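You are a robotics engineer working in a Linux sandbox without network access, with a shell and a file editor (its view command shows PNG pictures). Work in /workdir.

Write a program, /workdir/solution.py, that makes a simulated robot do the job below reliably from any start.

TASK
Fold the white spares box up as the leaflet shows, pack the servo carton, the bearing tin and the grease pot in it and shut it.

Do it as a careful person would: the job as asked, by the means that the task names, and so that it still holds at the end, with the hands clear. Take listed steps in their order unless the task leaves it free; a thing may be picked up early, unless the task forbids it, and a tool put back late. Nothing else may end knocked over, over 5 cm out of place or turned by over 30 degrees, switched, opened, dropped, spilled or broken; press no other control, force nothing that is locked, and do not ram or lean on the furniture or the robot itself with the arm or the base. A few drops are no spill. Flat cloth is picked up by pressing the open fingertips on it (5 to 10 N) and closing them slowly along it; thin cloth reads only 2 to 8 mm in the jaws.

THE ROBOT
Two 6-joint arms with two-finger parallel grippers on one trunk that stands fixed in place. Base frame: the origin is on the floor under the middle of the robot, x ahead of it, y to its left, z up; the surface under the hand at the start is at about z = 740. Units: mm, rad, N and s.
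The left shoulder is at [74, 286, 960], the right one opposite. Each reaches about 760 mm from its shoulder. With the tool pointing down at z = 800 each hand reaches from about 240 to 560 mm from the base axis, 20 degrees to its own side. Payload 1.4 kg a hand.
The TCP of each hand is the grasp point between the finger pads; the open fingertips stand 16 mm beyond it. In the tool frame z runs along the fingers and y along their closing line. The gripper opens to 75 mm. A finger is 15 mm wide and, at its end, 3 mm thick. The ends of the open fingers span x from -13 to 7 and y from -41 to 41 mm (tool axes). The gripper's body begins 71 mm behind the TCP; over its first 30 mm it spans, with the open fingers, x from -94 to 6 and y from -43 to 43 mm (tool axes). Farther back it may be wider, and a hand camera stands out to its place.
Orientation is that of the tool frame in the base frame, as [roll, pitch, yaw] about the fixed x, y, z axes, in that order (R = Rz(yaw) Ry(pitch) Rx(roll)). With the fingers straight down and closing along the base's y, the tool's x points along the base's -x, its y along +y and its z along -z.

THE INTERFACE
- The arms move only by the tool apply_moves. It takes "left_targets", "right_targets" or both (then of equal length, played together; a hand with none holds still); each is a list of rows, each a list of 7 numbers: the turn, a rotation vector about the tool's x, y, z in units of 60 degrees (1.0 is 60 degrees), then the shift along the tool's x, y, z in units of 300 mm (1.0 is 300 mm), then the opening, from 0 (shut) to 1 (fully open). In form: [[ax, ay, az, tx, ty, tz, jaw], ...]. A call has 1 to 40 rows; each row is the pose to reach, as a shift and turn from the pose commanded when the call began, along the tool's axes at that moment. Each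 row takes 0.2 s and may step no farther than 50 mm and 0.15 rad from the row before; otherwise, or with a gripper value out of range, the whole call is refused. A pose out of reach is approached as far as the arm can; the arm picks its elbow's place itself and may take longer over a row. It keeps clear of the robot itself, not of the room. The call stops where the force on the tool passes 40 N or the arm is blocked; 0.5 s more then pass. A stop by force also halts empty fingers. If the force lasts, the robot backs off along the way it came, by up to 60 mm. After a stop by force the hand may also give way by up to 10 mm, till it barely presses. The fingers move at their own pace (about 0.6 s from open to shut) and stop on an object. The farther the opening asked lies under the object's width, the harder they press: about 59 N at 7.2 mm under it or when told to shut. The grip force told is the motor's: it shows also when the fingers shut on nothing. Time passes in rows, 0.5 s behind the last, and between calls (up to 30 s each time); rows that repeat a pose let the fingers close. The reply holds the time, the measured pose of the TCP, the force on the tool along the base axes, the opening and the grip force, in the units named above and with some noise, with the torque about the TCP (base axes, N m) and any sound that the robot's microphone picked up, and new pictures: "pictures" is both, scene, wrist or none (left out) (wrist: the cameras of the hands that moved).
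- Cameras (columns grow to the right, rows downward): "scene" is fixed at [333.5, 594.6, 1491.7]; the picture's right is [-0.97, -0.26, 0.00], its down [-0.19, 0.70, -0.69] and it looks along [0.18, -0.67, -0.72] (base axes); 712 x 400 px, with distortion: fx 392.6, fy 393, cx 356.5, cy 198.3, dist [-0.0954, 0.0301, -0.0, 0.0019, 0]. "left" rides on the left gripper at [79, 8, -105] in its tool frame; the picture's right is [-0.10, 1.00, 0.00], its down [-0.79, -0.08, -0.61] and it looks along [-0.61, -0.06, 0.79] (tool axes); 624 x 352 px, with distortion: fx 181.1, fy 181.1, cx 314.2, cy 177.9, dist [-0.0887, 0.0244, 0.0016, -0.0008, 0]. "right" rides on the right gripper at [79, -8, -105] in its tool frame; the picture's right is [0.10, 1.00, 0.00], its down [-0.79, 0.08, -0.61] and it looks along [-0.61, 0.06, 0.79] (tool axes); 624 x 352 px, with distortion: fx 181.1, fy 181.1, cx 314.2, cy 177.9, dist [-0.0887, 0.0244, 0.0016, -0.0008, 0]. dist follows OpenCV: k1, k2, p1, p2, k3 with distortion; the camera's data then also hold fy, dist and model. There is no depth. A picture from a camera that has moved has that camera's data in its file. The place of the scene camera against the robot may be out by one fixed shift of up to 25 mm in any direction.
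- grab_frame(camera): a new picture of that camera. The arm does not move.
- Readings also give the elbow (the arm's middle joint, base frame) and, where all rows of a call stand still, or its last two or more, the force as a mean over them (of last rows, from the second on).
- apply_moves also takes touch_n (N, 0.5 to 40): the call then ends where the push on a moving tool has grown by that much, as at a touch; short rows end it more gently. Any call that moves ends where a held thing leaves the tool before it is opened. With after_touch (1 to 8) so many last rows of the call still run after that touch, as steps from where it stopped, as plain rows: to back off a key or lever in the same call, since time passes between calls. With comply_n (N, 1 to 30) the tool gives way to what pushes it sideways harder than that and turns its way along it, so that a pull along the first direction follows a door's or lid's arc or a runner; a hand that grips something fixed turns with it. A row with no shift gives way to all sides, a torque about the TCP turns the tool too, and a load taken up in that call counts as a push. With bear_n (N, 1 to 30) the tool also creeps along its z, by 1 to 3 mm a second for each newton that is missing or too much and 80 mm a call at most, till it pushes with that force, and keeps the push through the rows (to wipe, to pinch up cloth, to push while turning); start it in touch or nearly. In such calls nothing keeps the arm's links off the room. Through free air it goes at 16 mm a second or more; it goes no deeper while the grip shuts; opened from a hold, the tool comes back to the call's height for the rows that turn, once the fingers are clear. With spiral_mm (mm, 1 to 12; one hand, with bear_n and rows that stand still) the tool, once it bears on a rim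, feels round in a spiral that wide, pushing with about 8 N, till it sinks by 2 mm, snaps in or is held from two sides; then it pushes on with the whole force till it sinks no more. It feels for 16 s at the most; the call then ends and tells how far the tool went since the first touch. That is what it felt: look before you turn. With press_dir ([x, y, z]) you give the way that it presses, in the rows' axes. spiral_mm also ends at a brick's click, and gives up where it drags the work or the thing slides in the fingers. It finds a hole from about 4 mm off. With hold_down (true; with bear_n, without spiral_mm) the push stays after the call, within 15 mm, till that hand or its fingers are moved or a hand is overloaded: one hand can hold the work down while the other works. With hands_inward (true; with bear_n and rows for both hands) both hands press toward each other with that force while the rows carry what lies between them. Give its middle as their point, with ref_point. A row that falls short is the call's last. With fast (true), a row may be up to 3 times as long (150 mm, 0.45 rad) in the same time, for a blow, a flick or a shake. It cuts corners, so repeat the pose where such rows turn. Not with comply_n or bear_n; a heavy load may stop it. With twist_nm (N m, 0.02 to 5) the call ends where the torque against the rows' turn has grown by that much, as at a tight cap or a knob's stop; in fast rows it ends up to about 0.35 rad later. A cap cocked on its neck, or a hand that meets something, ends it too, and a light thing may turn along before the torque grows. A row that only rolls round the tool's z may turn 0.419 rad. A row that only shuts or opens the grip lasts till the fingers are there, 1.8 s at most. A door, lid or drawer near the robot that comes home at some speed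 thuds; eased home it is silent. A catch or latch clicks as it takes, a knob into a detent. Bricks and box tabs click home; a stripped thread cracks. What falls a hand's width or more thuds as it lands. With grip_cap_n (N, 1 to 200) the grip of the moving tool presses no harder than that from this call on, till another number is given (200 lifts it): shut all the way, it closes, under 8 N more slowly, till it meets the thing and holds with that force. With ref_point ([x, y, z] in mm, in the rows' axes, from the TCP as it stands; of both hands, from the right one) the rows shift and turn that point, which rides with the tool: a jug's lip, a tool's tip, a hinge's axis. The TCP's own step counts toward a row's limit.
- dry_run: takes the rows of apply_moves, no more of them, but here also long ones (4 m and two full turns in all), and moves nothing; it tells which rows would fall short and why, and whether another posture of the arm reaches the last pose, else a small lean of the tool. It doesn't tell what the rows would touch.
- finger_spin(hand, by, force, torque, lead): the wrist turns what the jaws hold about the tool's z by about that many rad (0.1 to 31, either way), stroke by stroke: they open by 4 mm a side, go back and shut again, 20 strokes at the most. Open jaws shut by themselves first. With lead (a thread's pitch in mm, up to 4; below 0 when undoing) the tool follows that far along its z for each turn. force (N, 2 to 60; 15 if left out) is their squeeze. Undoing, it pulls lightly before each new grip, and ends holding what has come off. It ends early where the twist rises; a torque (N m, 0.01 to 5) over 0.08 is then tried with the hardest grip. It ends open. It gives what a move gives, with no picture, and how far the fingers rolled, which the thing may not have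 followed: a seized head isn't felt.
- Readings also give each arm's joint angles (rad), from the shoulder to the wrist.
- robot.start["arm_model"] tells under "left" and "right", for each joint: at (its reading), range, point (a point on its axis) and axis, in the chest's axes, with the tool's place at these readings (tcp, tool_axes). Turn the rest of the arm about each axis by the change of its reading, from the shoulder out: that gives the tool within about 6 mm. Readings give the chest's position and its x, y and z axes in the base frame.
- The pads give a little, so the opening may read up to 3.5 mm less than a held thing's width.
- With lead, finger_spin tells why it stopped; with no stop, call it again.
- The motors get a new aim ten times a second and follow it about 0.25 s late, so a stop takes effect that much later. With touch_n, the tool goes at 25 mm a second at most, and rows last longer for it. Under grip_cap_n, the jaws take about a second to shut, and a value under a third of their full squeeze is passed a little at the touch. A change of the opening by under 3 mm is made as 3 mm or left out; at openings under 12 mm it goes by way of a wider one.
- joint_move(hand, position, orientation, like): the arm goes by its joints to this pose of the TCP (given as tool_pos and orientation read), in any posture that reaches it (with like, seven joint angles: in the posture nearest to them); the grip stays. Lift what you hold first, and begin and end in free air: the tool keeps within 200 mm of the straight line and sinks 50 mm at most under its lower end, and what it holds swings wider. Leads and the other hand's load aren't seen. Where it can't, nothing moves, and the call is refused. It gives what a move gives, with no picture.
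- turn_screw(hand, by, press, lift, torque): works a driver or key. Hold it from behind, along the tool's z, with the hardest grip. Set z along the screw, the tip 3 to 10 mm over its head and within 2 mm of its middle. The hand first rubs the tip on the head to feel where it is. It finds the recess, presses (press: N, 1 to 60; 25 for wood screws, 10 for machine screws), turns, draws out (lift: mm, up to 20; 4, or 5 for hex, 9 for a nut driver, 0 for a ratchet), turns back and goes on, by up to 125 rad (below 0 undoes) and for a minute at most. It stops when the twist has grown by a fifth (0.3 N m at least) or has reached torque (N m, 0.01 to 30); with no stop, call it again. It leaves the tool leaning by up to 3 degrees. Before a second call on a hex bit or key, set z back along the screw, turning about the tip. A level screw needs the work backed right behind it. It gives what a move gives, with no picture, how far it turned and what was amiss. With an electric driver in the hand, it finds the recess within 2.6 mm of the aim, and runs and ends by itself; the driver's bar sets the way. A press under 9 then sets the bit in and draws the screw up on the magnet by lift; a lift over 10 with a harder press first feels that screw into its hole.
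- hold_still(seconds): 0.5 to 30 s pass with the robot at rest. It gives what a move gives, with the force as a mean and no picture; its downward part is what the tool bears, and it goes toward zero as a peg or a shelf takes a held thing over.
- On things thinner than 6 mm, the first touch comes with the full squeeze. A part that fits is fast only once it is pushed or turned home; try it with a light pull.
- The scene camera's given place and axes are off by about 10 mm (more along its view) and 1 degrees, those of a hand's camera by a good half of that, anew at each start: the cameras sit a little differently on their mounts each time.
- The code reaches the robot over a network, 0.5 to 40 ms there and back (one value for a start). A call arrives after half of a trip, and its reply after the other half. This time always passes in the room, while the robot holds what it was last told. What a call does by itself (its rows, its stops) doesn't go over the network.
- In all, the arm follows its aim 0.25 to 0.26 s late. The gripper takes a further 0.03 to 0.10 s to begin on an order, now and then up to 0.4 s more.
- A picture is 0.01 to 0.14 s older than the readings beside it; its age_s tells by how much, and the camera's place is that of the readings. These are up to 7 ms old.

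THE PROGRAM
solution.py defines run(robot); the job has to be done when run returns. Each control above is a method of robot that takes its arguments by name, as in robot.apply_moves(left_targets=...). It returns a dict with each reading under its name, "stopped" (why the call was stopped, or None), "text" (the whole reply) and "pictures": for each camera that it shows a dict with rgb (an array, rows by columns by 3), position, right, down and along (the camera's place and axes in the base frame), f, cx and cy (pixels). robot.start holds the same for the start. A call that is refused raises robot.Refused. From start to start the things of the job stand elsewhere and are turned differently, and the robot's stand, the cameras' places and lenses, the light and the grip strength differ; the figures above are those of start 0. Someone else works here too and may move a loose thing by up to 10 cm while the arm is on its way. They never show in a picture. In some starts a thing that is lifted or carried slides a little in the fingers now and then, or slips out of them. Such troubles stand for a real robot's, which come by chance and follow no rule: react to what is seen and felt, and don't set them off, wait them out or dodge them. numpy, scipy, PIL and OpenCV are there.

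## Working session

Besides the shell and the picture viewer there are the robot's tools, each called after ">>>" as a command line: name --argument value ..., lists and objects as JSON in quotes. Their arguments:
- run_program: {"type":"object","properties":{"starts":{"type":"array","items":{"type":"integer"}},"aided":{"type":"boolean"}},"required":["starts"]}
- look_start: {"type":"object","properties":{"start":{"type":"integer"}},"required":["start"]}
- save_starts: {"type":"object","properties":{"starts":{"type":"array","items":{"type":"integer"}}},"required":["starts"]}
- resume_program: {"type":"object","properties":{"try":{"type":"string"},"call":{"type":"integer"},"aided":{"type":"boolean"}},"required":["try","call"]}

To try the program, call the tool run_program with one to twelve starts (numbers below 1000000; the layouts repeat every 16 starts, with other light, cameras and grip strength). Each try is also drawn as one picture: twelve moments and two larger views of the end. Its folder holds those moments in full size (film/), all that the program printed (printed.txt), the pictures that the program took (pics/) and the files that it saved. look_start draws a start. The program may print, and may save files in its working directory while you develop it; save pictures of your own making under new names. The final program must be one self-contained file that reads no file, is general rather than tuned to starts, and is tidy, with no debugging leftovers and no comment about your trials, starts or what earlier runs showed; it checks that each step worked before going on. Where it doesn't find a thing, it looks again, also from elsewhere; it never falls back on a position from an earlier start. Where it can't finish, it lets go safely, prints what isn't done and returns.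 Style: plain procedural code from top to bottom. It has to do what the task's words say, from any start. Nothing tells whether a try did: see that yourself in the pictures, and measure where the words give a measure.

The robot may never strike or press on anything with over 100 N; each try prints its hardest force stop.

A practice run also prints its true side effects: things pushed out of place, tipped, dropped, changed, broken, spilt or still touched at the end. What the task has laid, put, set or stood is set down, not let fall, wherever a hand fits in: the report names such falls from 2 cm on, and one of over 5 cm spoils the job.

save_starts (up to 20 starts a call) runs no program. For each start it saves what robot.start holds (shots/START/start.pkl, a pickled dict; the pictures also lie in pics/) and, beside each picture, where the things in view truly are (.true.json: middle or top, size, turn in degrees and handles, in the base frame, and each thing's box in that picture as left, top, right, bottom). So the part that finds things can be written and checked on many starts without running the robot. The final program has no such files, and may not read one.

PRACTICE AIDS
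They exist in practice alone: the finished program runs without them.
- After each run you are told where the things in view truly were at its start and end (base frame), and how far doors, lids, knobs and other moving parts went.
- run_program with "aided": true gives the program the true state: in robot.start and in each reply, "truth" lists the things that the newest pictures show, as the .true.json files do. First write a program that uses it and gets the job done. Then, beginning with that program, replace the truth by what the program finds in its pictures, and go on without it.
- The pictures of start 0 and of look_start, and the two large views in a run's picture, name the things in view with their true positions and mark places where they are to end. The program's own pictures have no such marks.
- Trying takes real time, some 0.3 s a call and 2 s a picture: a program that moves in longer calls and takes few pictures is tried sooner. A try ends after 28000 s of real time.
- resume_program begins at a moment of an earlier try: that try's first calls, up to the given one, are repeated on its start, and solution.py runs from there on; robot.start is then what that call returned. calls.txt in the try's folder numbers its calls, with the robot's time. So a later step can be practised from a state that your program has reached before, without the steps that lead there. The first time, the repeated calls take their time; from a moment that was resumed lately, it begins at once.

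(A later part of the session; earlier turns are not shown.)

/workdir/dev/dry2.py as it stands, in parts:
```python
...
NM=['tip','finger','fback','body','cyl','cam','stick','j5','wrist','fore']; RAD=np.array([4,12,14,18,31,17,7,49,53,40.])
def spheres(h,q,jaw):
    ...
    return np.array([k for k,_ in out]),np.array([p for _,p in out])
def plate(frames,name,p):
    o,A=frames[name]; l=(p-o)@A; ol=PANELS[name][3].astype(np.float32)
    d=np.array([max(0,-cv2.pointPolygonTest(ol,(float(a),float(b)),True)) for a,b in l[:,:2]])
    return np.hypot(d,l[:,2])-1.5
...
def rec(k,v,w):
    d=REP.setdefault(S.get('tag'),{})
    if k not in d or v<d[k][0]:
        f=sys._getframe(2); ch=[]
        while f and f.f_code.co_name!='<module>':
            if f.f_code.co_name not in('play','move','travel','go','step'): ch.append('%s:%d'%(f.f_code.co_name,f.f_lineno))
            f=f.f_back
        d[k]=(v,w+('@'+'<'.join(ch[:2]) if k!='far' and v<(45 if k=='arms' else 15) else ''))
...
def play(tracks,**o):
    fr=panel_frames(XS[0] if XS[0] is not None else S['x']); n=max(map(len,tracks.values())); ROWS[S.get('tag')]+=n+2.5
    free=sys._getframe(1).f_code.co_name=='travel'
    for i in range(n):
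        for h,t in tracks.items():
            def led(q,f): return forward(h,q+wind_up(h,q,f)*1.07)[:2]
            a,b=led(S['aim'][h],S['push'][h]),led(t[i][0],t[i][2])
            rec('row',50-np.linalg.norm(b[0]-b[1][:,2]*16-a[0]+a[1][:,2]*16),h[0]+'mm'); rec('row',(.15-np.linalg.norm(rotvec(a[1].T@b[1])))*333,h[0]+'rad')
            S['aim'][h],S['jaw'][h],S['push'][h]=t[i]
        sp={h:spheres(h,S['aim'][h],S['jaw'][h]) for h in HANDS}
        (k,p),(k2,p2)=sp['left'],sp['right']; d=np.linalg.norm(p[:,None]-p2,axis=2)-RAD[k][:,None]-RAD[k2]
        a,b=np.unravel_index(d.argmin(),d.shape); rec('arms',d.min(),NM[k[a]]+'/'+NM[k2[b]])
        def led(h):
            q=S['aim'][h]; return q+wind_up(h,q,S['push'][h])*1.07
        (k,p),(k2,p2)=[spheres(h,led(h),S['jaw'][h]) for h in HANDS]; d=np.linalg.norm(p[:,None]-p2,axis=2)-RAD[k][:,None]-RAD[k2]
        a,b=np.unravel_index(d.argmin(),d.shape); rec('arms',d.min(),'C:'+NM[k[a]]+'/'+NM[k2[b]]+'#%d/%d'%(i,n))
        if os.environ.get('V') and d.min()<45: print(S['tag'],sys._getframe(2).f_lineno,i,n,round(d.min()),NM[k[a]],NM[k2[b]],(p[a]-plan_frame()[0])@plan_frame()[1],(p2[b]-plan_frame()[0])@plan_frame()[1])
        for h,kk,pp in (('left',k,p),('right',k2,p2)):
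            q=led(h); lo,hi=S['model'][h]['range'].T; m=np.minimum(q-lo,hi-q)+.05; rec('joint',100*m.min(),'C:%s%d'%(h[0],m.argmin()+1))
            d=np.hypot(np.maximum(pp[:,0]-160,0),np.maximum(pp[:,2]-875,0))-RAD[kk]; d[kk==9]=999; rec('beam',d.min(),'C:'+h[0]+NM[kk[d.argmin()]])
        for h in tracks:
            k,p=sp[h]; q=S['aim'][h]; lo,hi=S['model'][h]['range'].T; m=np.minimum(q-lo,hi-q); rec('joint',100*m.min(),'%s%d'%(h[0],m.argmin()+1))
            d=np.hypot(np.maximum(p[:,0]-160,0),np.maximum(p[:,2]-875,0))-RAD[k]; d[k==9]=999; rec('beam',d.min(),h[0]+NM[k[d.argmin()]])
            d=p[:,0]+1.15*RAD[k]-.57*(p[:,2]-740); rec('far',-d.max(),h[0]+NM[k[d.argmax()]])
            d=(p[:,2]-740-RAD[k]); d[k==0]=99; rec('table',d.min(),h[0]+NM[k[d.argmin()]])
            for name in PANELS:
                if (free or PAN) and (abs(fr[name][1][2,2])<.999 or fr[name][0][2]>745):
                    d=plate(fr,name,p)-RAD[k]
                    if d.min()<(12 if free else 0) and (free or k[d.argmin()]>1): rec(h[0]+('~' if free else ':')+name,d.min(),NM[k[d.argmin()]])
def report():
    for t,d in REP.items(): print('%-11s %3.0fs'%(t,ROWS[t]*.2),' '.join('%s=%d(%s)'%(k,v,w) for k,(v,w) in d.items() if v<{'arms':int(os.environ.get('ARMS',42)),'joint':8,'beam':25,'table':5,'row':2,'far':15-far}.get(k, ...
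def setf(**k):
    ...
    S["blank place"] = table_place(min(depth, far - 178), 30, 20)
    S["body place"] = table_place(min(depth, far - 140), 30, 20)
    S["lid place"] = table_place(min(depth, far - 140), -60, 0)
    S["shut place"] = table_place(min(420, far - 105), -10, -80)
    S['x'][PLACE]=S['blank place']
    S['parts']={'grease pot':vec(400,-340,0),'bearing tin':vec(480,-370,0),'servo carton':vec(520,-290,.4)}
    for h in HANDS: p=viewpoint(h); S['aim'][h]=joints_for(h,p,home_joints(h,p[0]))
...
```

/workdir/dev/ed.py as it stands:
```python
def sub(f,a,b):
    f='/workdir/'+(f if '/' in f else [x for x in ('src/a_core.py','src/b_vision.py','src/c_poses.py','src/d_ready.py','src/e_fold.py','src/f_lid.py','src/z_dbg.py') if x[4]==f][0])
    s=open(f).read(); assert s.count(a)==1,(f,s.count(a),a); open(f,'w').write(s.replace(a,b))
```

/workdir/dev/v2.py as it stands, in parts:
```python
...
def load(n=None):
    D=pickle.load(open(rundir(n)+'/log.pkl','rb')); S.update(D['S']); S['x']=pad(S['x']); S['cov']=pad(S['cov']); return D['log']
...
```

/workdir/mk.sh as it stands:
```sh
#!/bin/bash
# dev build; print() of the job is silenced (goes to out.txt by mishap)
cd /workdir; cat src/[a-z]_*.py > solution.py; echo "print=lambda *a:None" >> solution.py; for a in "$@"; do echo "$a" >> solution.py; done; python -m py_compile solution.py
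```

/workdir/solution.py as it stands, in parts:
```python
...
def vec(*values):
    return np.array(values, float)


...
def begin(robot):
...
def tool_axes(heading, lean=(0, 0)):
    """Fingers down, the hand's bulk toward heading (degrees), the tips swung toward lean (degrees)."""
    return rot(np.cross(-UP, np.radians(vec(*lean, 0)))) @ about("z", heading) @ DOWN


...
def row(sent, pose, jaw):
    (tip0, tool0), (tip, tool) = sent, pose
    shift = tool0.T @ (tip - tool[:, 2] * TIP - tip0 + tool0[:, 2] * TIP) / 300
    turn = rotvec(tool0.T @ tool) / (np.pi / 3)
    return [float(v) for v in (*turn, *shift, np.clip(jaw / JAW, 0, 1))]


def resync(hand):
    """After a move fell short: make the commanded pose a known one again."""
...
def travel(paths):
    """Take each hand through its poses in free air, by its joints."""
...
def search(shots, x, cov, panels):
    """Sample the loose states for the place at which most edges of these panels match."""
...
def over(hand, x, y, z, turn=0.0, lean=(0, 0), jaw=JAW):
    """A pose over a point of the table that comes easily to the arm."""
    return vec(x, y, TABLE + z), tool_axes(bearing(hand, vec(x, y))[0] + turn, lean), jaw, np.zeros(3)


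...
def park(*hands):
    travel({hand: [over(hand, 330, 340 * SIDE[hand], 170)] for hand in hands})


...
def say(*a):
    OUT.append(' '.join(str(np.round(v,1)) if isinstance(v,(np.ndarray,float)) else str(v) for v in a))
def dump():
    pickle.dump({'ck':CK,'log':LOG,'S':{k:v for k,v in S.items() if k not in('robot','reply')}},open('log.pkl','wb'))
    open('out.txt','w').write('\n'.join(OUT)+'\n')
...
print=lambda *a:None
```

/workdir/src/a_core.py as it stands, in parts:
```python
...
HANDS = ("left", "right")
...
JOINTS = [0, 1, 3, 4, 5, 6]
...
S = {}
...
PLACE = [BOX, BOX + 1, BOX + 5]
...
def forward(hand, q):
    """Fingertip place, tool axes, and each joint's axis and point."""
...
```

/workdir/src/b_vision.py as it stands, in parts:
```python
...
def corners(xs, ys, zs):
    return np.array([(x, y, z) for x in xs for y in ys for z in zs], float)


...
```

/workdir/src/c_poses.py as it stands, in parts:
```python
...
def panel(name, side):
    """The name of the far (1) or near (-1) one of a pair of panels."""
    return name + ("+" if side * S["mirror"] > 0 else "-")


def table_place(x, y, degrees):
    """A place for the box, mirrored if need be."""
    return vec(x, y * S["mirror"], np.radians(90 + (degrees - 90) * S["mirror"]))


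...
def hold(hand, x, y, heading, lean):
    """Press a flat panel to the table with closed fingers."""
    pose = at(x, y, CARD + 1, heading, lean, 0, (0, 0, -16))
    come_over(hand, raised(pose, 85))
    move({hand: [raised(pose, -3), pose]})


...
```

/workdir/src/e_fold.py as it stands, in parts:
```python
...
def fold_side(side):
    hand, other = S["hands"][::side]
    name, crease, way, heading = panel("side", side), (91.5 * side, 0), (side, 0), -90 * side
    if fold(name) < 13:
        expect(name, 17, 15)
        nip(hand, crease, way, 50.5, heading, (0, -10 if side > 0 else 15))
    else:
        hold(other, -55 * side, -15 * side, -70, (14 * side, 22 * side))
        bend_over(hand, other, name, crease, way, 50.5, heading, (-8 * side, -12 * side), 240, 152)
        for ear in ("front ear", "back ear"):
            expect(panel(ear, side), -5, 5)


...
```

```bash
cd /workdir; awk '/CK ready/{f=1} f' runs/051_start6/out.txt | cut -c1-130 | head -150
```

```text
CK ready 87
  shut w67.5 in-15.9 F1,0,26 | box=383,40,20,0
  up w52.5 | box=381,39,20,0 S+=17
OBS t180 450/494 err 0,2,1  | box=378,38,19,0
  touch 52,7 off 3.2 | box=379,42,19,0
  aim 33 m108 l0.0 got 25 46,14 | S+=27
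  aim 43 m113 l0.6 got 36 41,22 | S+=37
  aim 54 m119 l1.3 got 43 37,27 | S+=44
  aim 61 m130 l2.2 got 56 28,34 | S+=58
  aim 74 m131 l2.3 got 71 17,40 | S+=72
  aim 89 m130 l1.2 got 82 7,42 | S+=83
  aim 100 m135 l0.6 got 95 -3,40 | S+=96
  aim 113 m137 l0.3 got 107 -10,36 | S+=108
  aim 125 m140 l0.1 got 122 -18,30 | S+=126
  aim 140 m137 l0.1 got 131 -22,27 | S+=135
  aim 149 m146 l0.0 got 131 -22,26 | BE+=-2 FE+=-2
  aim 149 m168 l0.0 got 132 -22,26 | 
  aim 150 m188 l0.0 got 133 -23,26 | BE+=-4 FE+=-4 S+=137
  aim 151 m210 l0.0 got 134 -23,25 | BE+=-6 FE+=-6
  aim 152 m231 l0.0 got 134 -23,25 | BE+=-8 FE+=-8
  aim 152 m252 l0.0 got 135 -24,25 | 
  aim 152 m274 l0.0 got 135 -24,25 | BE+=-10 FE+=-10 S+=139
  aim 152 m294 l0.0 got 136 -24,25 | BE+=-12 FE+=-12
  aim 152 m313 l0.0 got 137 -24,24 | S+=141
  aim 152 m332 l0.0 got 136 -24,24 | BE+=-14 FE+=-14
OBS t226 472/589 err 0,1,1  | BE+=-1 FE+=-1 S+=83
CK fold up side wall 1 129
CK slide the box back 129
  shut w65.7 in-13.5 F-4,1,31 | 
  up w42.9 | S-=19
OBS t247 478/585 err 0,0,0  | box=380,43,20,0
!! right hand o row 5 (row 5: the arm would meet the robot's body; short by 7.0 mm and 0.0 rad)
TROUBLE a move ended early: row 5 (row 5: the arm would meet the robot's body; short by 7.0 mm and 0.0 rad) [('fold_side', 1412), 
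OBS t269 479/591 err -1,2,0  | box=381,43,20,0
  touch 51,3 off 3.2 | 
  aim 38 m108 l0.0 got 31 43,15 | S-=31
  aim 49 m112 l0.9 got 44 36,24 | S-=45
  aim 62 m113 l1.5 got 56 28,32 | S-=57
  aim 74 m117 l2.1 got 71 16,38 | S-=72
  aim 89 m115 l1.1 got 89 1,41 | S-=90
  aim 107 m109 l0.5 got 95 -3,35 | S-=96
  aim 113 m121 l0.3 got 99 -5,34 | S-=100
  aim 117 m137 l0.1 got 104 -8,33 | S-=106
  aim 122 m152 l0.1 got 112 -12,32 | S-=115
  aim 130 m162 l0.0 got 124 -18,28 | S-=131
  aim 142 m165 l0.0 got 129 -21,27 | BE-=-2 FE-=-2 S-=136
  aim 147 m179 l0.0 got 132 -22,26 | BE-=-6 FE-=-6 S-=138
  aim 150 m197 l0.0 got 132 -22,25 | BE-=-8 FE-=-8
  aim 150 m219 l0.0 got 133 -22,25 | BE-=-10 FE-=-10
  aim 151 m240 l0.0 got 134 -23,25 | BE-=-13 FE-=-13 S-=141
  aim 152 m261 l0.0 got 135 -23,24 | BE-=-15 FE-=-15
  aim 152 m282 l0.0 got 135 -23,24 | BE-=-17 FE-=-17
  aim 152 m302 l0.0 got 136 -23,24 | S-=143
  aim 152 m322 l0.0 got 136 -23,24 | 
  aim 152 m342 l0.0 got 136 -23,24 | BE-=-19 FE-=-19
OBS t316 595/790 err 0,3,0  | BE-=-6 FE-=-6 S-=84
CK fold up side wall -1 185
CK slide the box back 185
  twisted | BE-=49 box=381,44,20,0
    aim 92 got 87 effort 1.2 | BE-=105 S-=90
    aim 111 got 113 effort 1.5 | BE-=140
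    aim 130 got 129 effort 1.4 | BE-=158
  twisted | BE+=53 BE-=81 S+=87 S-=84
    aim 92 got 92 effort 1.2 | BE+=109
    aim 116 got 116 effort 1.2 | BE+=144
    aim 130 got 133 effort 1.2 | BE+=160 S+=84
OBS t357 580/830 err 0,0,0  | BE+=82
CK fold in the ears 1 208
  twisted | box=385,44,20,0 FE-=52 S+=87
    aim 92 got 93 effort 1.2 | FE-=97 S-=86
    aim 117 got 119 effort 1.1 | FE-=127
    aim 130 got 135 effort 1.0 | FE-=145 S-=81
  twisted | box=386,43,19,0 FE+=53 FE-=74 S+=83 S-=79
    aim 92 got 92 effort 1.2 | FE+=107
    aim 116 got 119 effort 1.2 | box=385,43,19,0 FE+=142
    aim 130 got 131 effort 1.0 | FE+=157
OBS t400 596/860 err 0,3,1  | FE+=81
CK fold in the ears -1 231
  shut w66.6 in-8.4 F-1,-1,30 | box=386,41,19,0
  up w34.5 | box=387,41,19,0 FE+=131 I=3 S+=80 T=4
OBS t419 493/861 err 0,1,1 T-3 S++11 | box=388,46,20,0 FE+=82 S+=71
  shut w65.4 in-8.5 F-1,0,28 | box=389,43,20,0
  up w49.5 | box=389,44,20,0 FE+=123 I=37 S+=74 T=14
OBS t437 524/861 err 0,1,1 I-5 S++6 | box=385,52,21,0 FE+=82 I=18 T=4
  miss 3,-4,-3 F0,4,2 j0 | BE+=77 box=385,51,21,0 F=2 I=32 T=13
  miss 3,-7,-1 F0,3,1 j0 | F=10 I=39 T=18
  miss 2,-6,-1 F1,2,1 j0 | I=37
  miss 2,1,4 F1,1,1 j0 | F=22
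  miss 1,4,1 F1,1,1 j0 | box=385,52,21,0 F=38 I=34 T=16
  miss -1,2,-2 F1,2,1 j0 | F=63 FE-=81 S-=76
  miss -3,-2,-4 F1,2,0 j0 | F=84 FE+=88 FE-=88 I=31 T=14
OBS t462 618/982 err 1,2,1  | box=385,51,21,0 F=40 FE+=81 FE-=74 I=20 T=8
CK raise the front 269
  miss 0,2,1 F0,1,0 j0 | box=386,49,21,0 F=75 FE+=85 FE-=85 I=22
  miss 1,-2,-4 F0,1,-1 j40 | F=90 FE+=91 FE-=92 I=31 S+=76 T=12
  miss 1,-3,-3 F0,1,-2 j40 | 
  miss 0,1,-3 F0,0,-5 j72 | F=92 FE+=99 FE-=99 I=46 T=20
  miss -1,1,-6 F0,-2,-6 j75 | I=56
  miss -1,1,-3 F0,-2,-7 j75 | I=60 T=18
  miss -1,0,-1 F0,-2,-8 j75 | I=66 S+=78 S-=78
  miss -1,0,-9 F0,-1,-9 j72 | I=73 T=16
  miss 0,0,-8 F0,0,-11 j72 | 
  miss 0,0,-7 F0,-1,-11 j72 | I=76
  miss 0,0,-18 F0,-2,-6 j56 | I=80 S+=80 S-=80
  miss 0,-2,-27 F0,-1,-9 j42 | FE+=97 FE-=97 I=86
  miss 0,-2,-23 F0,0,-7 j30 | FE+=91 FE-=91 I=106 S+=83 S-=83 T=20
  -6,-64,40 j22.5 g15 | F=90 I=115 S+=85 S-=85 T=26
  -6,-68,40 j16.8 g24 | I=118 T=34
  -6,-71,40 j12.0 g27 | box=386,50,21,0 I=124 S+=87 S-=87 T=41
!! stopped stopped in row 10 (right hand): the force on the tool passed its limit at 40 N (the readin
TROUBLE a move ended early: stopped in row 10 (right hand): the force on the tool passed its limit at 40 N (the readin [('roll_fro
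OBS t503 396/1112 err 0,1,1 FE--7 F+32 BE++7 T+61 S--8 I+22 S+-7 VIS! | BE+=72 box=390,39,21,0 F=52 FE+=82 FE-=83 I=71 S+=83 S-=84
  miss 2,-2,-1 F0,1,0 j0 | box=391,38,21,0 F=57 I=78 T=32
  miss 1,-18,-19 F0,1,-2 j40 | I=80
  miss 0,-18,-19 F1,-1,-5 j39 | 
  miss -1,-35,-35 F1,-2,-8 j71 | box=391,37,21,0 FE+=84
  miss -1,-35,-35 F0,-2,-8 j71 | I=82
  miss 0,3,-7 F0,-2,-6 j75 | F=15 FE+=80 FE-=76 I=91 S+=85 S-=86 T=35
  miss 7,20,22 F0,-2,-8 j75 | F=28 FE-=74 I=71 S+=83 S-=84 T=29
  miss 8,12,21 F1,0,-3 j75 | 
  miss 6,6,17 F1,0,-2 j72 | F=31
  miss 5,6,16 F1,-1,-1 j72 | 
  miss 4,7,15 F0,-1,-1 j72 | 
  miss 4,18,20 F0,-2,-6 j55 | F=36 S-=82
!! stopped stopped in row 4 (right hand): the held thing left the tool; the commanded pose is now the
  miss 1,8,1 F0,0,0 j43 | box=389,46,21,0 F=53 FE-=78 I=60 S-=76 T=24
  miss 1,6,-8 F0,2,2 j30 | box=389,47,21,0 F=66 FE+=84 FE-=82 I=39 S+=80 T=17
!! stopped stopped in row 4 (right hand): the held thing left the tool; the commanded pose is now the
  -8,-79,24 j21.3 g3 | box=387,51,21,0 F=55 FE+=81 FE-=78 I=42 T=22
!! stopped stopped in row 2 (right hand): the held thing left the tool; the commanded pose is now the
  -7,-75,26 j15.6 g5 | box=387,52,21,0 F=62 FE-=80 I=26
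!! stopped stopped in row 3 (right hand): the held thing left the tool; the commanded pose is now the
  -6,-73,29 j10.8 g12 | F=69 FE+=84 FE-=83 I=18 S+=78 T=18
  -7,-74,30 j11.1 g17 | F=67 T=20
!! stopped stopped in row 4 (right hand): the force on the tool passed its limit at 40 N (the reading
TROUBLE a move ended early: stopped in row 4 (right hand): the force on the tool passed its limit at 40 N (the reading [('roll_fro
OBS t565 422/1056 err 1,2,0 FE-+8 F+40 T+53 S-+10 I+59 S++4 VIS! | box=389,52,21,0 F=39 FE+=81 FE-=74 I=38 T=24
  miss -1,0,-2 F0,1,0 j0 | box=389,50,21,0 F=50 I=53 T=30
  miss 0,-2,0 F0,1,-2 j40 | F=38 I=65 T=33
  miss 0,10,8 F0,0,-4 j72 | F=14 I=70
  miss 1,9,8 F0,1,-2 j72 | T=35
  miss 6,20,23 F0,-2,-6 j75 | F=28 I=51 T=29
  miss 3,9,17 F0,-1,-1 j75 | 
  miss 3,11,17 F0,-1,-1 j75 | 
  miss 3,10,7 F0,-1,-1 j72 | F=31
  miss 2,8,8 F0,0,-1 j72 | 
  miss 2,7,9 F0,0,-1 j72 | F=34
  miss 5,18,19 F0,-2,-6 j55 | F=39
  miss 5,11,6 F0,0,-1 j42 | F=59 FE-=78 I=49
  miss 5,5,-6 F0,2,2 j28 | box=389,51,20,0 F=78 FE+=86 FE-=86 I=28 T=15
```

```bash
cd /workdir/dev; cat > g3.py <<'EOF'
import sys; sys.argv=['x']
exec(open('dry2.py').read().split("if __name__")[0])
import glob
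for d in sorted(glob.glob('/workdir/runs/05[01]_*')):
    D=pickle.load(open(d+'/log.pkl','rb')); S['model']=D['S']['model']; out=[]
    for e in D['log']:
        if e['kind']!='move': continue
        r=e['reply']; bad=[(k,v) for k,v in r.items() if 'out of reach' in k and 'body' in str(v)]
        for h in HANDS:
            q=np.array(r[h+'_joint angles'])[JOINTS]
            def cl(q):
                k,p=spheres(h,q,r[h+'_opening']); dd=np.hypot(np.maximum(p[:,0]-160,0),np.maximum(p[:,2]-875,0))-RAD[k]; dd[k==9]=999; i=dd.argmin(); return dd[i],NM[k[i]],p[i].round()
            a,b=cl(q),cl(e['aim'][h]); f=[str(v)[-32:-14] for k,v in bad if k.startswith(h)]
            if f or b[0]<22: out.append('%s %s meas %d %s aim %d %s %s %s'%(e['tag'][-8:],h[0],a[0],a[1],b[0],b[1],b[2],f))
    print(d[-12:],len(out)); print('\n'.join(['   '+o for o in out if o[-2]!='['][:3]+['   '+o for o in sorted([o for o in out if o[-2]=='['],key=lambda o:int(o.split(' aim ')[1].split()[0]))[:2]]))
EOF
python g3.py
```

```text
s/050_start0 0

s/050_start2 0

s/050_start3 2
   clear r meas -7 cam aim -6 cam [129. -93. 885.] []
   clear r meas -7 cam aim -6 cam [129. -93. 885.] []
s/050_start6 0

s/050_start8 0

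s/051_start1 7
    wall -1 r meas 31 fback aim 34 fback [208.  42. 846.] ['; short by 7.0 mm ']
    wall -1 r meas 31 fback aim 34 fback [209.  42. 846.] ['; short by 7.0 mm ']
    wall -1 r meas 31 fback aim 34 fback [209.  43. 846.] ['; short by 4.0 mm ']
/051_start11 7
    wall -1 l meas 24 fback aim 26 fback [201. -39. 839.] ['; short by 5.0 mm ']
    wall -1 l meas 24 fback aim 26 fback [200. -39. 839.] ['; short by 4.0 mm ']
    wall -1 l meas 23 fback aim 26 fback [201. -39. 839.] ['; short by 5.0 mm ']
s/051_start3 14
    wall -1 l meas 1 body aim 16 body [195. -26. 861.] ['dy; short by 4.0 m']
    wall -1 l meas 0 body aim 15 body [193. -27. 861.] ['y; short by 12.0 m']
    wall -1 l meas 0 body aim 14 body [193. -27. 861.] ['y; short by 13.0 m']
   clear r meas -8 cam aim -7 cam [128. -93. 885.] []
   clear r meas -7 cam aim -7 cam [128. -93. 885.] []
s/051_start6 2
    wall -1 r meas 8 body aim 24 body [202.  25. 851.] ['dy; short by 7.0 m']
    wall -1 r meas 9 body aim 8 body [186.  19. 881.] []
s/051_start8 12
    wall -1 r meas 5 body aim 21 body [200.  24. 862.] ['dy; short by 8.0 m']
    wall -1 r meas 6 body aim 21 body [200.  26. 862.] ['dy; short by 7.0 m']
    wall -1 r meas 5 body aim 21 body [200.  26. 862.] ['dy; short by 9.0 m']
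    wall -1 r meas 5 body aim 5 body [183.  17. 881.] []
    wall -1 r meas 6 body aim 5 body [183.  18. 882.] []
```

```bash
cd /workdir/dev; python - <<'EOF'
from ed import sub
s=open('dry2.py').read()
s=s.replace("def plate(","def beam(h,q,jaw):\n    k,p=spheres(h,q,jaw); d=np.hypot(np.maximum(p[:,0]-160,0),np.maximum(p[:,2]-875,0))-RAD[k]-np.where(k==2,jaw*.4,np.where(k==5,-8,6)); d[k==9]=999; return d.min(),h[0]+NM[k[d.argmin()]]\ndef plate(")
s=s.replace("d=np.hypot(np.maximum(pp[:,0]-160,0),np.maximum(pp[:,2]-875,0))-RAD[kk]; d[kk==9]=999; rec('beam',d.min(),'C:'+h[0]+NM[kk[d.argmin()]])","a,b=beam(h,q,S['jaw'][h]); rec('beam',a,'C:'+b)")
s=s.replace("d=np.hypot(np.maximum(p[:,0]-160,0),np.maximum(p[:,2]-875,0))-RAD[k]; d[k==9]=999; rec('beam',d.min(),h[0]+NM[k[d.argmin()]])","rec('beam',*beam(h,q,S['jaw'][h]))")
s=s.replace("""S["body place"] = table_place(min(depth, far - 140), 30, 20)""","""S["body place"] = table_place(min(float(os.environ.get('BX',depth)), far - float(os.environ.get('BF',140))), 30, float(os.environ.get('BY',20)))""")
s=s.replace("'beam':25,","'beam':30,")
open('dry2.py','w').write(s)
sub('e','''    name, crease, way, heading = panel("side", side), (91.5 * side, 0), (side, 0), -90 * side
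''','''    along = min(45 * side, 0)
    name, crease, way, heading = panel("side", side), (91.5 * side, along), (side, 0), -90 * side
''')
sub('e','hold(other, -55 * side, -15 * side, -70,','hold(other, -55 * side, along - 15 * side, -70,')
EOF
for c in "400 140 20" "400 125 10"; do set -- $c; for l in "1 650 200" "-1 505 150"; do echo "--- $c | $l"; BX=$1 BF=$2 BY=$3 python dry2.py $l nip- side- ears fnip front roll pears 2>&1 | cut -c1-330 | sed -E 's/ [lr][~:][a-z]+( ear)?[+-]?=-?[0-9]+\([^)]*\)//g'; done; done
```

```text
--- 400 140 20 | 1 650 200
nip-1        16s beam=15(C:rfback)
nip-1/obs     3s 
side-1       30s beam=29(C:rbody)
side-1/obs    3s 
ears1        37s arms=34(fback/body@fold_ear:126<fold_ears:145)
ears1/obs     1s 
ears-1       38s arms=35(body/fback@fold_ear:126<fold_ears:145) lean=-5(r@fold_ear:117<fold_ears:145)
ears-1/obs    1s 
fnip         14s
fnip/obs      2s 
front        21s 
front/obs     1s 
roll         36s arms=31(j5/j5@lift_off:86<roll_front:218)
roll/obs      1s 
pears        39s arms=36(fback/body@press_ears:262<chain:121)
pears/obs     1s 
--- 400 140 20 | -1 505 150
nip-1        16s beam=-17(C:lfback@nip:17<fold_side:92)
nip-1/obs     3s 
side-1       30s beam=-5(C:lbody@bend_over:61<fold_side:95)
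side-1/obs    3s 
ears1        37s arms=34(body/fback@fold_ear:126<fold_ears:145) beam=7(C:rfback@fold_ear:116<fold_ears:145)
ears1/obs     1s 
ears-1       38s arms=34(fback/body@fold_ear:126<fold_ears:145) far=-502(ltip)
ears-1/obs    1s 
fnip         14s
fnip/obs      2s 
front        21s far=-501(lj5)
front/obs     1s 
roll         36s arms=29(j5/j5@lift_off:86<roll_front:218)
roll/obs      1s 
pears        39s arms=36(body/fback@press_ears:262<chain:121)
pears/obs     1s 
--- 400 125 10 | 1 650 200
nip-1        16s beam=10(C:rfback@nip:17<fold_side:92)
nip-1/obs     3s 
side-1       30s arms=36(C:fore/j5#0/2@bend_over:79<fold_side:95) beam=21(C:rbody)
side-1/obs    3s 
ears1        37s arms=34(fback/body@fold_ear:126<fold_ears:145)
ears1/obs     1s 
ears-1       38s arms=35(body/fback@fold_ear:126<fold_ears:145) joint=7(r6@fold_ear:116<fold_ears:145) lean=-3(r@fold_ear:126<fold_ears:145)
ears-1/obs    1s 
fnip         14s
fnip/obs      2s 
front        21s 
front/obs     1s 
roll         37s arms=29(j5/j5@lift_off:86<roll_front:218)
roll/obs      1s 
pears        39s arms=36(C:body/j5#15/38@press_ears:260<chain:121)
pears/obs     1s 
--- 400 125 10 | -1 505 150
nip-1        16s beam=-7(C:lfback@nip:17<fold_side:92)
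nip-1/obs     3s 
side-1       30s beam=1(C:lbody@bend_over:61<fold_side:95)
side-1/obs    3s 
ears1        37s arms=34(body/fback@fold_ear:126<fold_ears:145)
ears1/obs     1s 
ears-1       38s arms=34(fback/body@fold_ear:126<fold_ears:145) joint=4(l6@fold_ear:116<fold_ears:145) far=-504(ltip)
ears-1/obs    1s 
fnip         14s
fnip/obs      2s 
front        21s 
front/obs     1s 
roll         37s arms=28(j5/j5@lift_off:86<roll_front:218)
roll/obs      1s 
pears        39s arms=35(C:j5/body#15/38@press_ears:260<chain:121)
pears/obs     1s 
```

```bash
cd /workdir; cat > dev/p_guard.py <<'EOF'
def run(robot):
    begin(robot); res=[]
    h='right'; resync(h)
    for jaw in (75,0):
        for heading,lean in ((70,(0,0)),(90,(0,0)),(100,(0,0)),(110,(0,0)),(130,(0,0)),(100,(-2.6,15)),(110,(-5,14)),(110,(-8.5,23)),(110,(3.4,14)),(90,(10,0)),(90,(-10,0)),(0,(0,0))):
            for y in (-30,):
                tool=tool_axes(heading,lean)
                rows=[row(S['sent'][h],(vec(330,y,830),tool),jaw)]+[row(S['sent'][h],(vec(x,y,743),tool),jaw) for x in range(310,195,-3)]
                r=robot.dry_run(right_targets=rows)
                m=re.search(r'rows? (\d+)',r['text'])
                res.append((jaw,heading,lean,310-3*(int(m[1])-2) if m else None))
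                say(jaw,heading,lean,res[-1][-1],r['text'][:200] if len(res)<3 else '')
    dump()
EOF
./mk.sh; cat dev/p_guard.py >> solution.py
```

```text
(no output)
```

>>> run_program --starts '[0]' --aided true

```text
start 0: the program ran to its end; ended at 2 s after 25 calls; force stops 0; side effects: none; picture: runs/052_start0/film.png
truly, at the start (base frame, mm): white spares box middle [419.0, -33.0, 741.0], turned 28.0 degrees; servo carton middle [520.0, -328.0, 750.0], turned 93.0 degrees; white spares box inside top [418.0, -31.0, 743.0], turned 28.0 degrees; bearing tin middle [435.0, -281.0, 749.0], turned -64.0 degrees; grease pot middle [580.0, -243.0, 750.0], turned -107.0 degrees; white spares box left back ear middle [269.0, -1.0, 741.0], turned to 0.0 degrees (shut 90.0, open 0.0); white spares box left lid wing middle [231.0, 90.0, 741.0], turned to 0.0 degrees (shut 90.0, open 0.0); white spares box back wall middle [372.0, 55.0, 741.0], turned to -0.0 degrees (shut 90.0, open 0.0); white spares box lid middle [326.0, 138.0, 741.0], turned to -0.0 degrees (shut 90.0, open 0.0); white spares box left front ear middle [364.0, -177.0, 741.0], turned to -0.0 degrees (shut 90.0, open 0.0); white spares box left side middle [316.0, -89.0, 741.0], turned to 0.0 degrees (shut 90.0, open 0.0); white spares box lid flap middle [284.0, 217.0, 741.0], turned to 0.0 degrees (shut 90.0, open 0.0); white spares box right lid wing middle [418.0, 191.0, 741.0], turned to 0.0 degrees (shut 90.0, open 0.0); white spares box right back ear middle [475.0, 110.0, 741.0], turned to 0.0 degrees (shut 90.0, open 0.0); white spares box wall top middle [480.0, -146.0, 741.0], turned to -0.0 degrees (shut 90.0, open 0.0); white spares box inner wall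 middle [494.0, -171.0, 741.0], turned to -0.0 degrees (shut 90.0, open 0.0)
truly, at the end (base frame, mm): white spares box middle [419.0, -33.0, 741.0], turned 28.0 degrees; servo carton middle [520.0, -328.0, 750.0], turned 93.0 degrees; white spares box inside top [418.0, -31.0, 743.0], turned 28.0 degrees; bearing tin middle [435.0, -281.0, 749.0], turned -64.0 degrees; grease pot middle [580.0, -243.0, 750.0], turned -107.0 degrees; white spares box left back ear middle [269.0, -1.0, 741.0], turned to 0.0 degrees (shut 90.0, open 0.0); white spares box left lid wing middle [231.0, 90.0, 741.0], turned to 0.0 degrees (shut 90.0, open 0.0); white spares box back wall middle [372.0, 55.0, 741.0], turned to -0.0 degrees (shut 90.0, open 0.0); white spares box lid middle [326.0, 138.0, 741.0], turned to -0.0 degrees (shut 90.0, open 0.0); white spares box left front ear middle [364.0, -177.0, 741.0], turned to -0.0 degrees (shut 90.0, open 0.0); white spares box left side middle [316.0, -89.0, 741.0], turned to 0.0 degrees (shut 90.0, open 0.0); white spares box lid flap middle [284.0, 217.0, 741.0], turned to 0.0 degrees (shut 90.0, open 0.0); white spares box right lid wing middle [418.0, 191.0, 741.0], turned to 0.0 degrees (shut 90.0, open 0.0); white spares box right back ear middle [475.0, 110.0, 741.0], turned to 0.0 degrees (shut 90.0, open 0.0); white spares box wall top middle [480.0, -146.0, 741.0], turned to -0.0 degrees (shut 90.0, open 0.0); white spares box inner wall middle [494.0, -171.0, 741.0], turned to -0.0 degrees (shut 90.0, open 0.0)
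truly, parts that move: white spares box left back ear turns from 90 (shut) to 0 (open) degrees: 0 at the start, 0 to 0 on the way, 0 at the end; white spares box left lid wing turns from 90 (shut) to 0 (open) degrees: 0 at the start, 0 to 0 on the way, 0 at the end; white spares box back wall turns from 90 (shut) to 0 (open) degrees: -0 at the start, -0 to -0 on the way, -0 at the end; white spares box lid turns from 90 (shut) to 0 (open) degrees: -0 at the start, -0 to -0 on the way, -0 at the end; white spares box left front ear turns from 90 (shut) to 0 (open) degrees: -0 at the start, -0 to -0 on the way, -0 at the end; white spares box left side turns from 90 (shut) to 0 (open) degrees: 0 at the start, 0 to 0 on the way, 0 at the end; white spares box lid flap turns from 90 (shut) to 0 (open) degrees: 0 at the start, 0 to 0 on the way, 0 at the end; white spares box right lid wing turns from 90 (shut) to 0 (open) degrees: 0 at the start, 0 to 0 on the way, 0 at the end
```

```bash
cd /workdir; cat runs/052_start0/out.txt | cut -c1-260
```

```text
75 70 (0, 0) 313 right hand would fall short: row 1, 2, 3, 4, 5, 6, 7, 8, 9, 10, 11, 12, 13, 14, 15, 16, 17, 18, 19, 20, 21, 22, 23, 24, 25, 26, 27, 28, 29, 30, 31, 32, 33, 34, 35, 36, 37, 38, 39, 40 (row 1: the arm w
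75 90 (0, 0) 313 right hand would fall short: row 1, 2, 3, 4, 5, 6, 7, 8, 9, 10, 11, 12, 13, 14, 15, 16, 17, 18, 19, 20, 21, 22, 23, 24, 25, 26, 27, 28, 29, 30, 31, 32, 33, 34, 35, 36, 37, 38, 39, 40 (row 1: the arm w
75 100 (0, 0) 313 
75 110 (0, 0) 313 
75 130 (0, 0) 313 
75 100 (-2.6, 15) 313 
75 110 (-5, 14) 313 
75 110 (-8.5, 23) 313 
75 110 (3.4, 14) 313 
75 90 (10, 0) 313 
75 90 (-10, 0) 313 
75 0 (0, 0) 313 
0 70 (0, 0) 313 
0 90 (0, 0) 313 
0 100 (0, 0) 313 
0 110 (0, 0) 313 
0 130 (0, 0) 313 
0 100 (-2.6, 15) 313 
0 110 (-5, 14) 313 
0 110 (-8.5, 23) 313 
0 110 (3.4, 14) 313 
0 90 (10, 0) 313 
0 90 (-10, 0) 313 
0 0 (0, 0) 313 
```

```bash
cd /workdir; python - <<'EOF'
s=open('dev/p_guard.py').read()
s=s.replace("h='right'; resync(h)","h='right'; resync(h); resync('left'); park('left'); travel({h:[over(h,340,-30,100)]})").replace("r['text'][:200] if len(res)<3 else ''","r['text'][-150:] if len(res)<3 else ''").replace("range(310,195,-3)","range(300,185,-3)").replace("310-3*","300-3*")
open('dev/p_guard.py','w').write(s)
EOF
./mk.sh; cat dev/p_guard.py >> solution.py
```

```text
(no output)
```

>>> run_program --starts '[0]' --aided true

```text
start 0: the program ran to its end; ended at 7 s after 28 calls; force stops 0; side effects: none; picture: runs/053_start0/film.png
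truly, at the start (base frame, mm): white spares box middle [419.0, -33.0, 741.0], turned 28.0 degrees; servo carton middle [520.0, -328.0, 750.0], turned 93.0 degrees; white spares box inside top [418.0, -31.0, 743.0], turned 28.0 degrees; bearing tin middle [435.0, -281.0, 749.0], turned -64.0 degrees; grease pot middle [580.0, -243.0, 750.0], turned -107.0 degrees; white spares box left back ear middle [269.0, -1.0, 741.0], turned to 0.0 degrees (shut 90.0, open 0.0); white spares box left lid wing middle [231.0, 90.0, 741.0], turned to 0.0 degrees (shut 90.0, open 0.0); white spares box back wall middle [372.0, 55.0, 741.0], turned to -0.0 degrees (shut 90.0, open 0.0); white spares box lid middle [326.0, 138.0, 741.0], turned to -0.0 degrees (shut 90.0, open 0.0); white spares box left front ear middle [364.0, -177.0, 741.0], turned to -0.0 degrees (shut 90.0, open 0.0); white spares box left side middle [316.0, -89.0, 741.0], turned to 0.0 degrees (shut 90.0, open 0.0); white spares box lid flap middle [284.0, 217.0, 741.0], turned to 0.0 degrees (shut 90.0, open 0.0); white spares box right lid wing middle [418.0, 191.0, 741.0], turned to 0.0 degrees (shut 90.0, open 0.0); white spares box right back ear middle [475.0, 110.0, 741.0], turned to 0.0 degrees (shut 90.0, open 0.0); white spares box wall top middle [480.0, -146.0, 741.0], turned to -0.0 degrees (shut 90.0, open 0.0); white spares box inner wall middle [494.0, -171.0, 741.0], turned to -0.0 degrees (shut 90.0, open 0.0)
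truly, at the end (base frame, mm): white spares box middle [419.0, -33.0, 741.0], turned 28.0 degrees; servo carton middle [520.0, -328.0, 750.0], turned 93.0 degrees; white spares box inside top [418.0, -31.0, 743.0], turned 28.0 degrees; bearing tin middle [435.0, -281.0, 749.0], turned -64.0 degrees; grease pot middle [580.0, -243.0, 750.0], turned -107.0 degrees; white spares box left back ear middle [269.0, -1.0, 741.0], turned to 0.0 degrees (shut 90.0, open 0.0); white spares box left side middle [316.0, -89.0, 741.0], turned to 0.0 degrees (shut 90.0, open 0.0); white spares box back wall middle [372.0, 55.0, 741.0], turned to -0.0 degrees (shut 90.0, open 0.0); white spares box left lid wing middle [231.0, 90.0, 741.0], turned to 0.0 degrees (shut 90.0, open 0.0); white spares box lid middle [326.0, 138.0, 741.0], turned to -0.0 degrees (shut 90.0, open 0.0); white spares box left front ear middle [364.0, -177.0, 741.0], turned to -0.0 degrees (shut 90.0, open 0.0); white spares box front wall middle [467.0, -121.0, 741.0], turned to -0.0 degrees (shut 90.0, open 0.0); white spares box right back ear middle [475.0, 110.0, 741.0], turned to 0.0 degrees (shut 90.0, open 0.0); white spares box right side middle [522.0, 23.0, 741.0], turned to 0.0 degrees (shut 90.0, open 0.0); white spares box wall top middle [480.0, -146.0, 741.0], turned to -0.0 degrees (shut 90.0, open 0.0); white spares box lid flap middle [284.0, 217.0, 741.0], turned to 0.0 degrees (shut 90.0, open 0.0)
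truly, parts that move: white spares box left back ear turns from 90 (shut) to 0 (open) degrees: 0 at the start, 0 to 0 on the way, 0 at the end; white spares box left lid wing turns from 90 (shut) to 0 (open) degrees: 0 at the start, 0 to 0 on the way, 0 at the end; white spares box back wall turns from 90 (shut) to 0 (open) degrees: -0 at the start, -0 to -0 on the way, -0 at the end; white spares box lid turns from 90 (shut) to 0 (open) degrees: -0 at the start, -0 to -0 on the way, -0 at the end; white spares box left front ear turns from 90 (shut) to 0 (open) degrees: -0 at the start, -0 to -0 on the way, -0 at the end; white spares box left side turns from 90 (shut) to 0 (open) degrees: 0 at the start, 0 to 0 on the way, 0 at the end; white spares box lid flap turns from 90 (shut) to 0 (open) degrees: 0 at the start, 0 to 0 on the way, 0 at the end; white spares box right lid wing turns from 90 (shut) to 0 (open) degrees: 0 at the start, 0 to 0 on the way, 0 at the end
```

```bash
cd /workdir; cat runs/053_start0/out.txt | cut -c1-200
```

```text
75 70 (0, 0) 222 4, 35, 36, 37, 38, 39, 40 (row 28: the arm would meet the robot's body; short by 3.0 mm and 0.0 rad; no clear posture reaches the last pose from here)
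75 90 (0, 0) 222 4, 35, 36, 37, 38, 39, 40 (row 28: the arm would meet the robot's body; short by 5.0 mm and 0.0 rad; no clear posture reaches the last pose from here)
75 100 (0, 0) 237 
75 110 (0, 0) 249 
75 130 (0, 0) 267 
75 100 (-2.6, 15) 234 
75 110 (-5, 14) 243 
75 110 (-8.5, 23) 237 
75 110 (3.4, 14) 255 
75 90 (10, 0) 237 
75 90 (-10, 0) 210 
75 0 (0, 0) None 
0 70 (0, 0) 222 
0 90 (0, 0) 222 
0 100 (0, 0) 237 
0 110 (0, 0) 249 
0 130 (0, 0) 267 
0 100 (-2.6, 15) 234 
0 110 (-5, 14) 243 
0 110 (-8.5, 23) 237 
0 110 (3.4, 14) 255 
0 90 (10, 0) 237 
0 90 (-10, 0) 210 
0 0 (0, 0) None 
```

```bash
cd /workdir/dev; python - <<'EOF'
import re
s=open('dry2.py').read()
i=s.index("def beam("); j=s.index("def plate(")
s=s[:i]+'''def beam(h,q,jaw):
    k,p=spheres(h,q,jaw); d=np.hypot(np.maximum(p[:,0]-157,0),np.maximum(p[:,2]-875,0))-RAD[k]; d[(k==9)|(k<4)]=999
    tip,Rm=forward(h,q)[:2]; c=tip+corners((-94,6),(-65,65),(-80,-100))@Rm.T; e=np.maximum(c[:,0]-157,c[:,2]-875).min()
    return (e,h[0]+'box') if e<d.min() else (d.min(),h[0]+NM[k[d.argmin()]])
'''+s[j:]
s=s.replace("    S['x'][PLACE]=S['blank place']\n","""    if os.environ.get('CAL'):
        D=pickle.load(open(glob.glob('/workdir/runs/0'+os.environ['CAL'])[0]+'/log.pkl','rb')); S['model']=D['S']['model']; S['x'][:36]=D['S']['x'][:36]
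        if os.environ.get('AT'):
            S['body place']=[e['x'][PLACE] for e in D['log'] if e['tag']=='fold up side wall -1'][0]; print(S['body place']*(1,1,57.3))
    S['x'][PLACE]=S['blank place']
""")
open('dry2.py','w').write(s)
EOF
for c in "1 51_start1" "-1 51_start11" "-1 51_start3" "1 51_start6" "1 51_start8"; do set -- $c; echo $c; SUB='min(45 * side, 0)=>0' AT=1 CAL=$2 python dry2.py $1 700 200 nip- side- | grep -v obs | sed -E 's/ [lr][~:][a-z]+( ear)?[+-]?=-?[0-9]+\([^)]*\)//g'; done
```

```text
1 51_start1
[381.4  30.2  18.7]
nip-1        16s beam=-10(C:rbox@nip:26<fold_side:92)
side-1       30s beam=-22(C:rbox@bend_over:61<fold_side:95)
-1 51_start11
[367.9 -32.5 159.4]
nip-1        16s beam=-20(C:lbox@nip:26<fold_side:92)
side-1       30s beam=-29(C:lbox@bend_over:61<fold_side:95)
-1 51_start3
[ 379.1  -29.9 -199.8]
nip-1        16s beam=-6(C:lbox@nip:26<fold_side:92)
side-1       30s beam=-19(C:lbox@bend_over:61<fold_side:95)
1 51_start6
[389.1  43.5  19.5]
nip-1        16s joint=7(r4@lift_off:86<nip:29) beam=2(C:rbox@nip:26<fold_side:92)
side-1       30s beam=-14(C:rbox@bend_over:61<fold_side:95)
1 51_start8
[380.4  43.2  21.9]
nip-1        16s beam=-3(C:rbox@nip:26<fold_side:92)
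side-1       30s beam=-14(C:rbox@bend_over:61<fold_side:95)
```

```bash
cd /workdir/dev; grep -E "^plan" ../runs/05[01]*/out.txt | cut -c1-200; python v2.py 51_start3; grep -n "OBS\|TROUBLE" ../runs/051_start3/out.txt | cut -c1-120 | head -12
```

```text
../runs/050_start0/out.txt:plan 203,652 ['385,30,20', '385,30,20', '385,-60,0', '420,-10,-80']
../runs/050_start2/out.txt:plan 290,716 ['390,30,20', '390,30,20', '390,-60,0', '420,-10,-80']
../runs/050_start3/out.txt:plan 191,524 ['346,-30,160', '384,-30,160', '384,60,180', '419,10,260']
../runs/050_start6/out.txt:plan 235,596 ['385,30,20', '385,30,20', '385,-60,0', '420,-10,-80']
../runs/050_start8/out.txt:plan 166,640 ['385,30,20', '385,30,20', '385,-60,0', '420,-10,-80']
../runs/051_start1/out.txt:plan 284,724 ['385,30,20', '385,30,20', '385,-60,0', '420,-10,-80']
../runs/051_start11/out.txt:plan 227,568 ['385,-30,160', '385,-30,160', '385,60,180', '420,10,260']
../runs/051_start3/out.txt:plan 191,524 ['346,-30,160', '384,-30,160', '384,60,180', '419,10,260']
../runs/051_start6/out.txt:plan 235,596 ['385,30,20', '385,30,20', '385,-60,0', '420,-10,-80']
../runs/051_start8/out.txt:plan 166,640 ['385,30,20', '385,30,20', '385,-60,0', '420,-10,-80']
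| find: 0l 1r 2l 3r | clear: 4r 5r 6r 7r 8r 9r | drag: 10l 11r 12l 13r 14l 15r 16l 17l 18l 19l 20r 21r 22r 23r 24l 25r | fold up side wall 1: 26l 27r 28l 29r | slide the box back: 30l 31r | fold up side wall -1: 32l 33r 34l 35r 36l 37r 38l 39r 40l 41r 42l 43r 44l 45r 46l 47r 48l 49r 50l 51r 52l 53r 54l 55r 56l 57r | exc: 58l 59r 60s 
35:OBS t126 476/519 err -1,-1,0  | box=355,-32,160,0
39:OBS t147 481/514 err -1,-2,0  | box=353,-31,160,0
61:OBS t194 518/610 err -1,1,0  | BE-=-1 FE-=-1 S-=83
63:OBS t205 516/603 err -1,0,0  | box=394,-33,160,0
67:OBS t226 527/606 err 0,0,0  | S+=17
69:TROUBLE a move ended early: row 5 (row 5: the arm would meet the robot's body; short by 4.0 mm and 0.0 rad) [('fold_s
70:OBS t248 533/763 err -1,-1,0 S++77 VIS! | 
72:TROUBLE a move ended early: row 6 (row 6: the arm would meet the robot's body; short by 12.0 mm and 0.0 rad) [('fold_
73:OBS t270 553/808 err -1,0,0 S++78 VIS! | box=391,-32,160,0
75:TROUBLE a move ended early: row 6 (row 6: the arm would meet the robot's body; short by 13.0 mm and 0.0 rad) [('fold_
76:OBS t293 507/607 err -1,0,0  | 
78:TROUBLE a move ended early: row 6 (row 6: the arm would meet the robot's body; short by 12.0 mm and 0.0 rad) [('fold_
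```

```bash
cd /workdir/dev; python v2.py 51_start3 34,35,36,37,60 o; cat ../runs/051_start3/out.txt | grep -n "^gauge"
```

```text
7:gauge -14,4,0 at 323,192,-174
34:gauge -14,3,0 at 341,-29,-200
```

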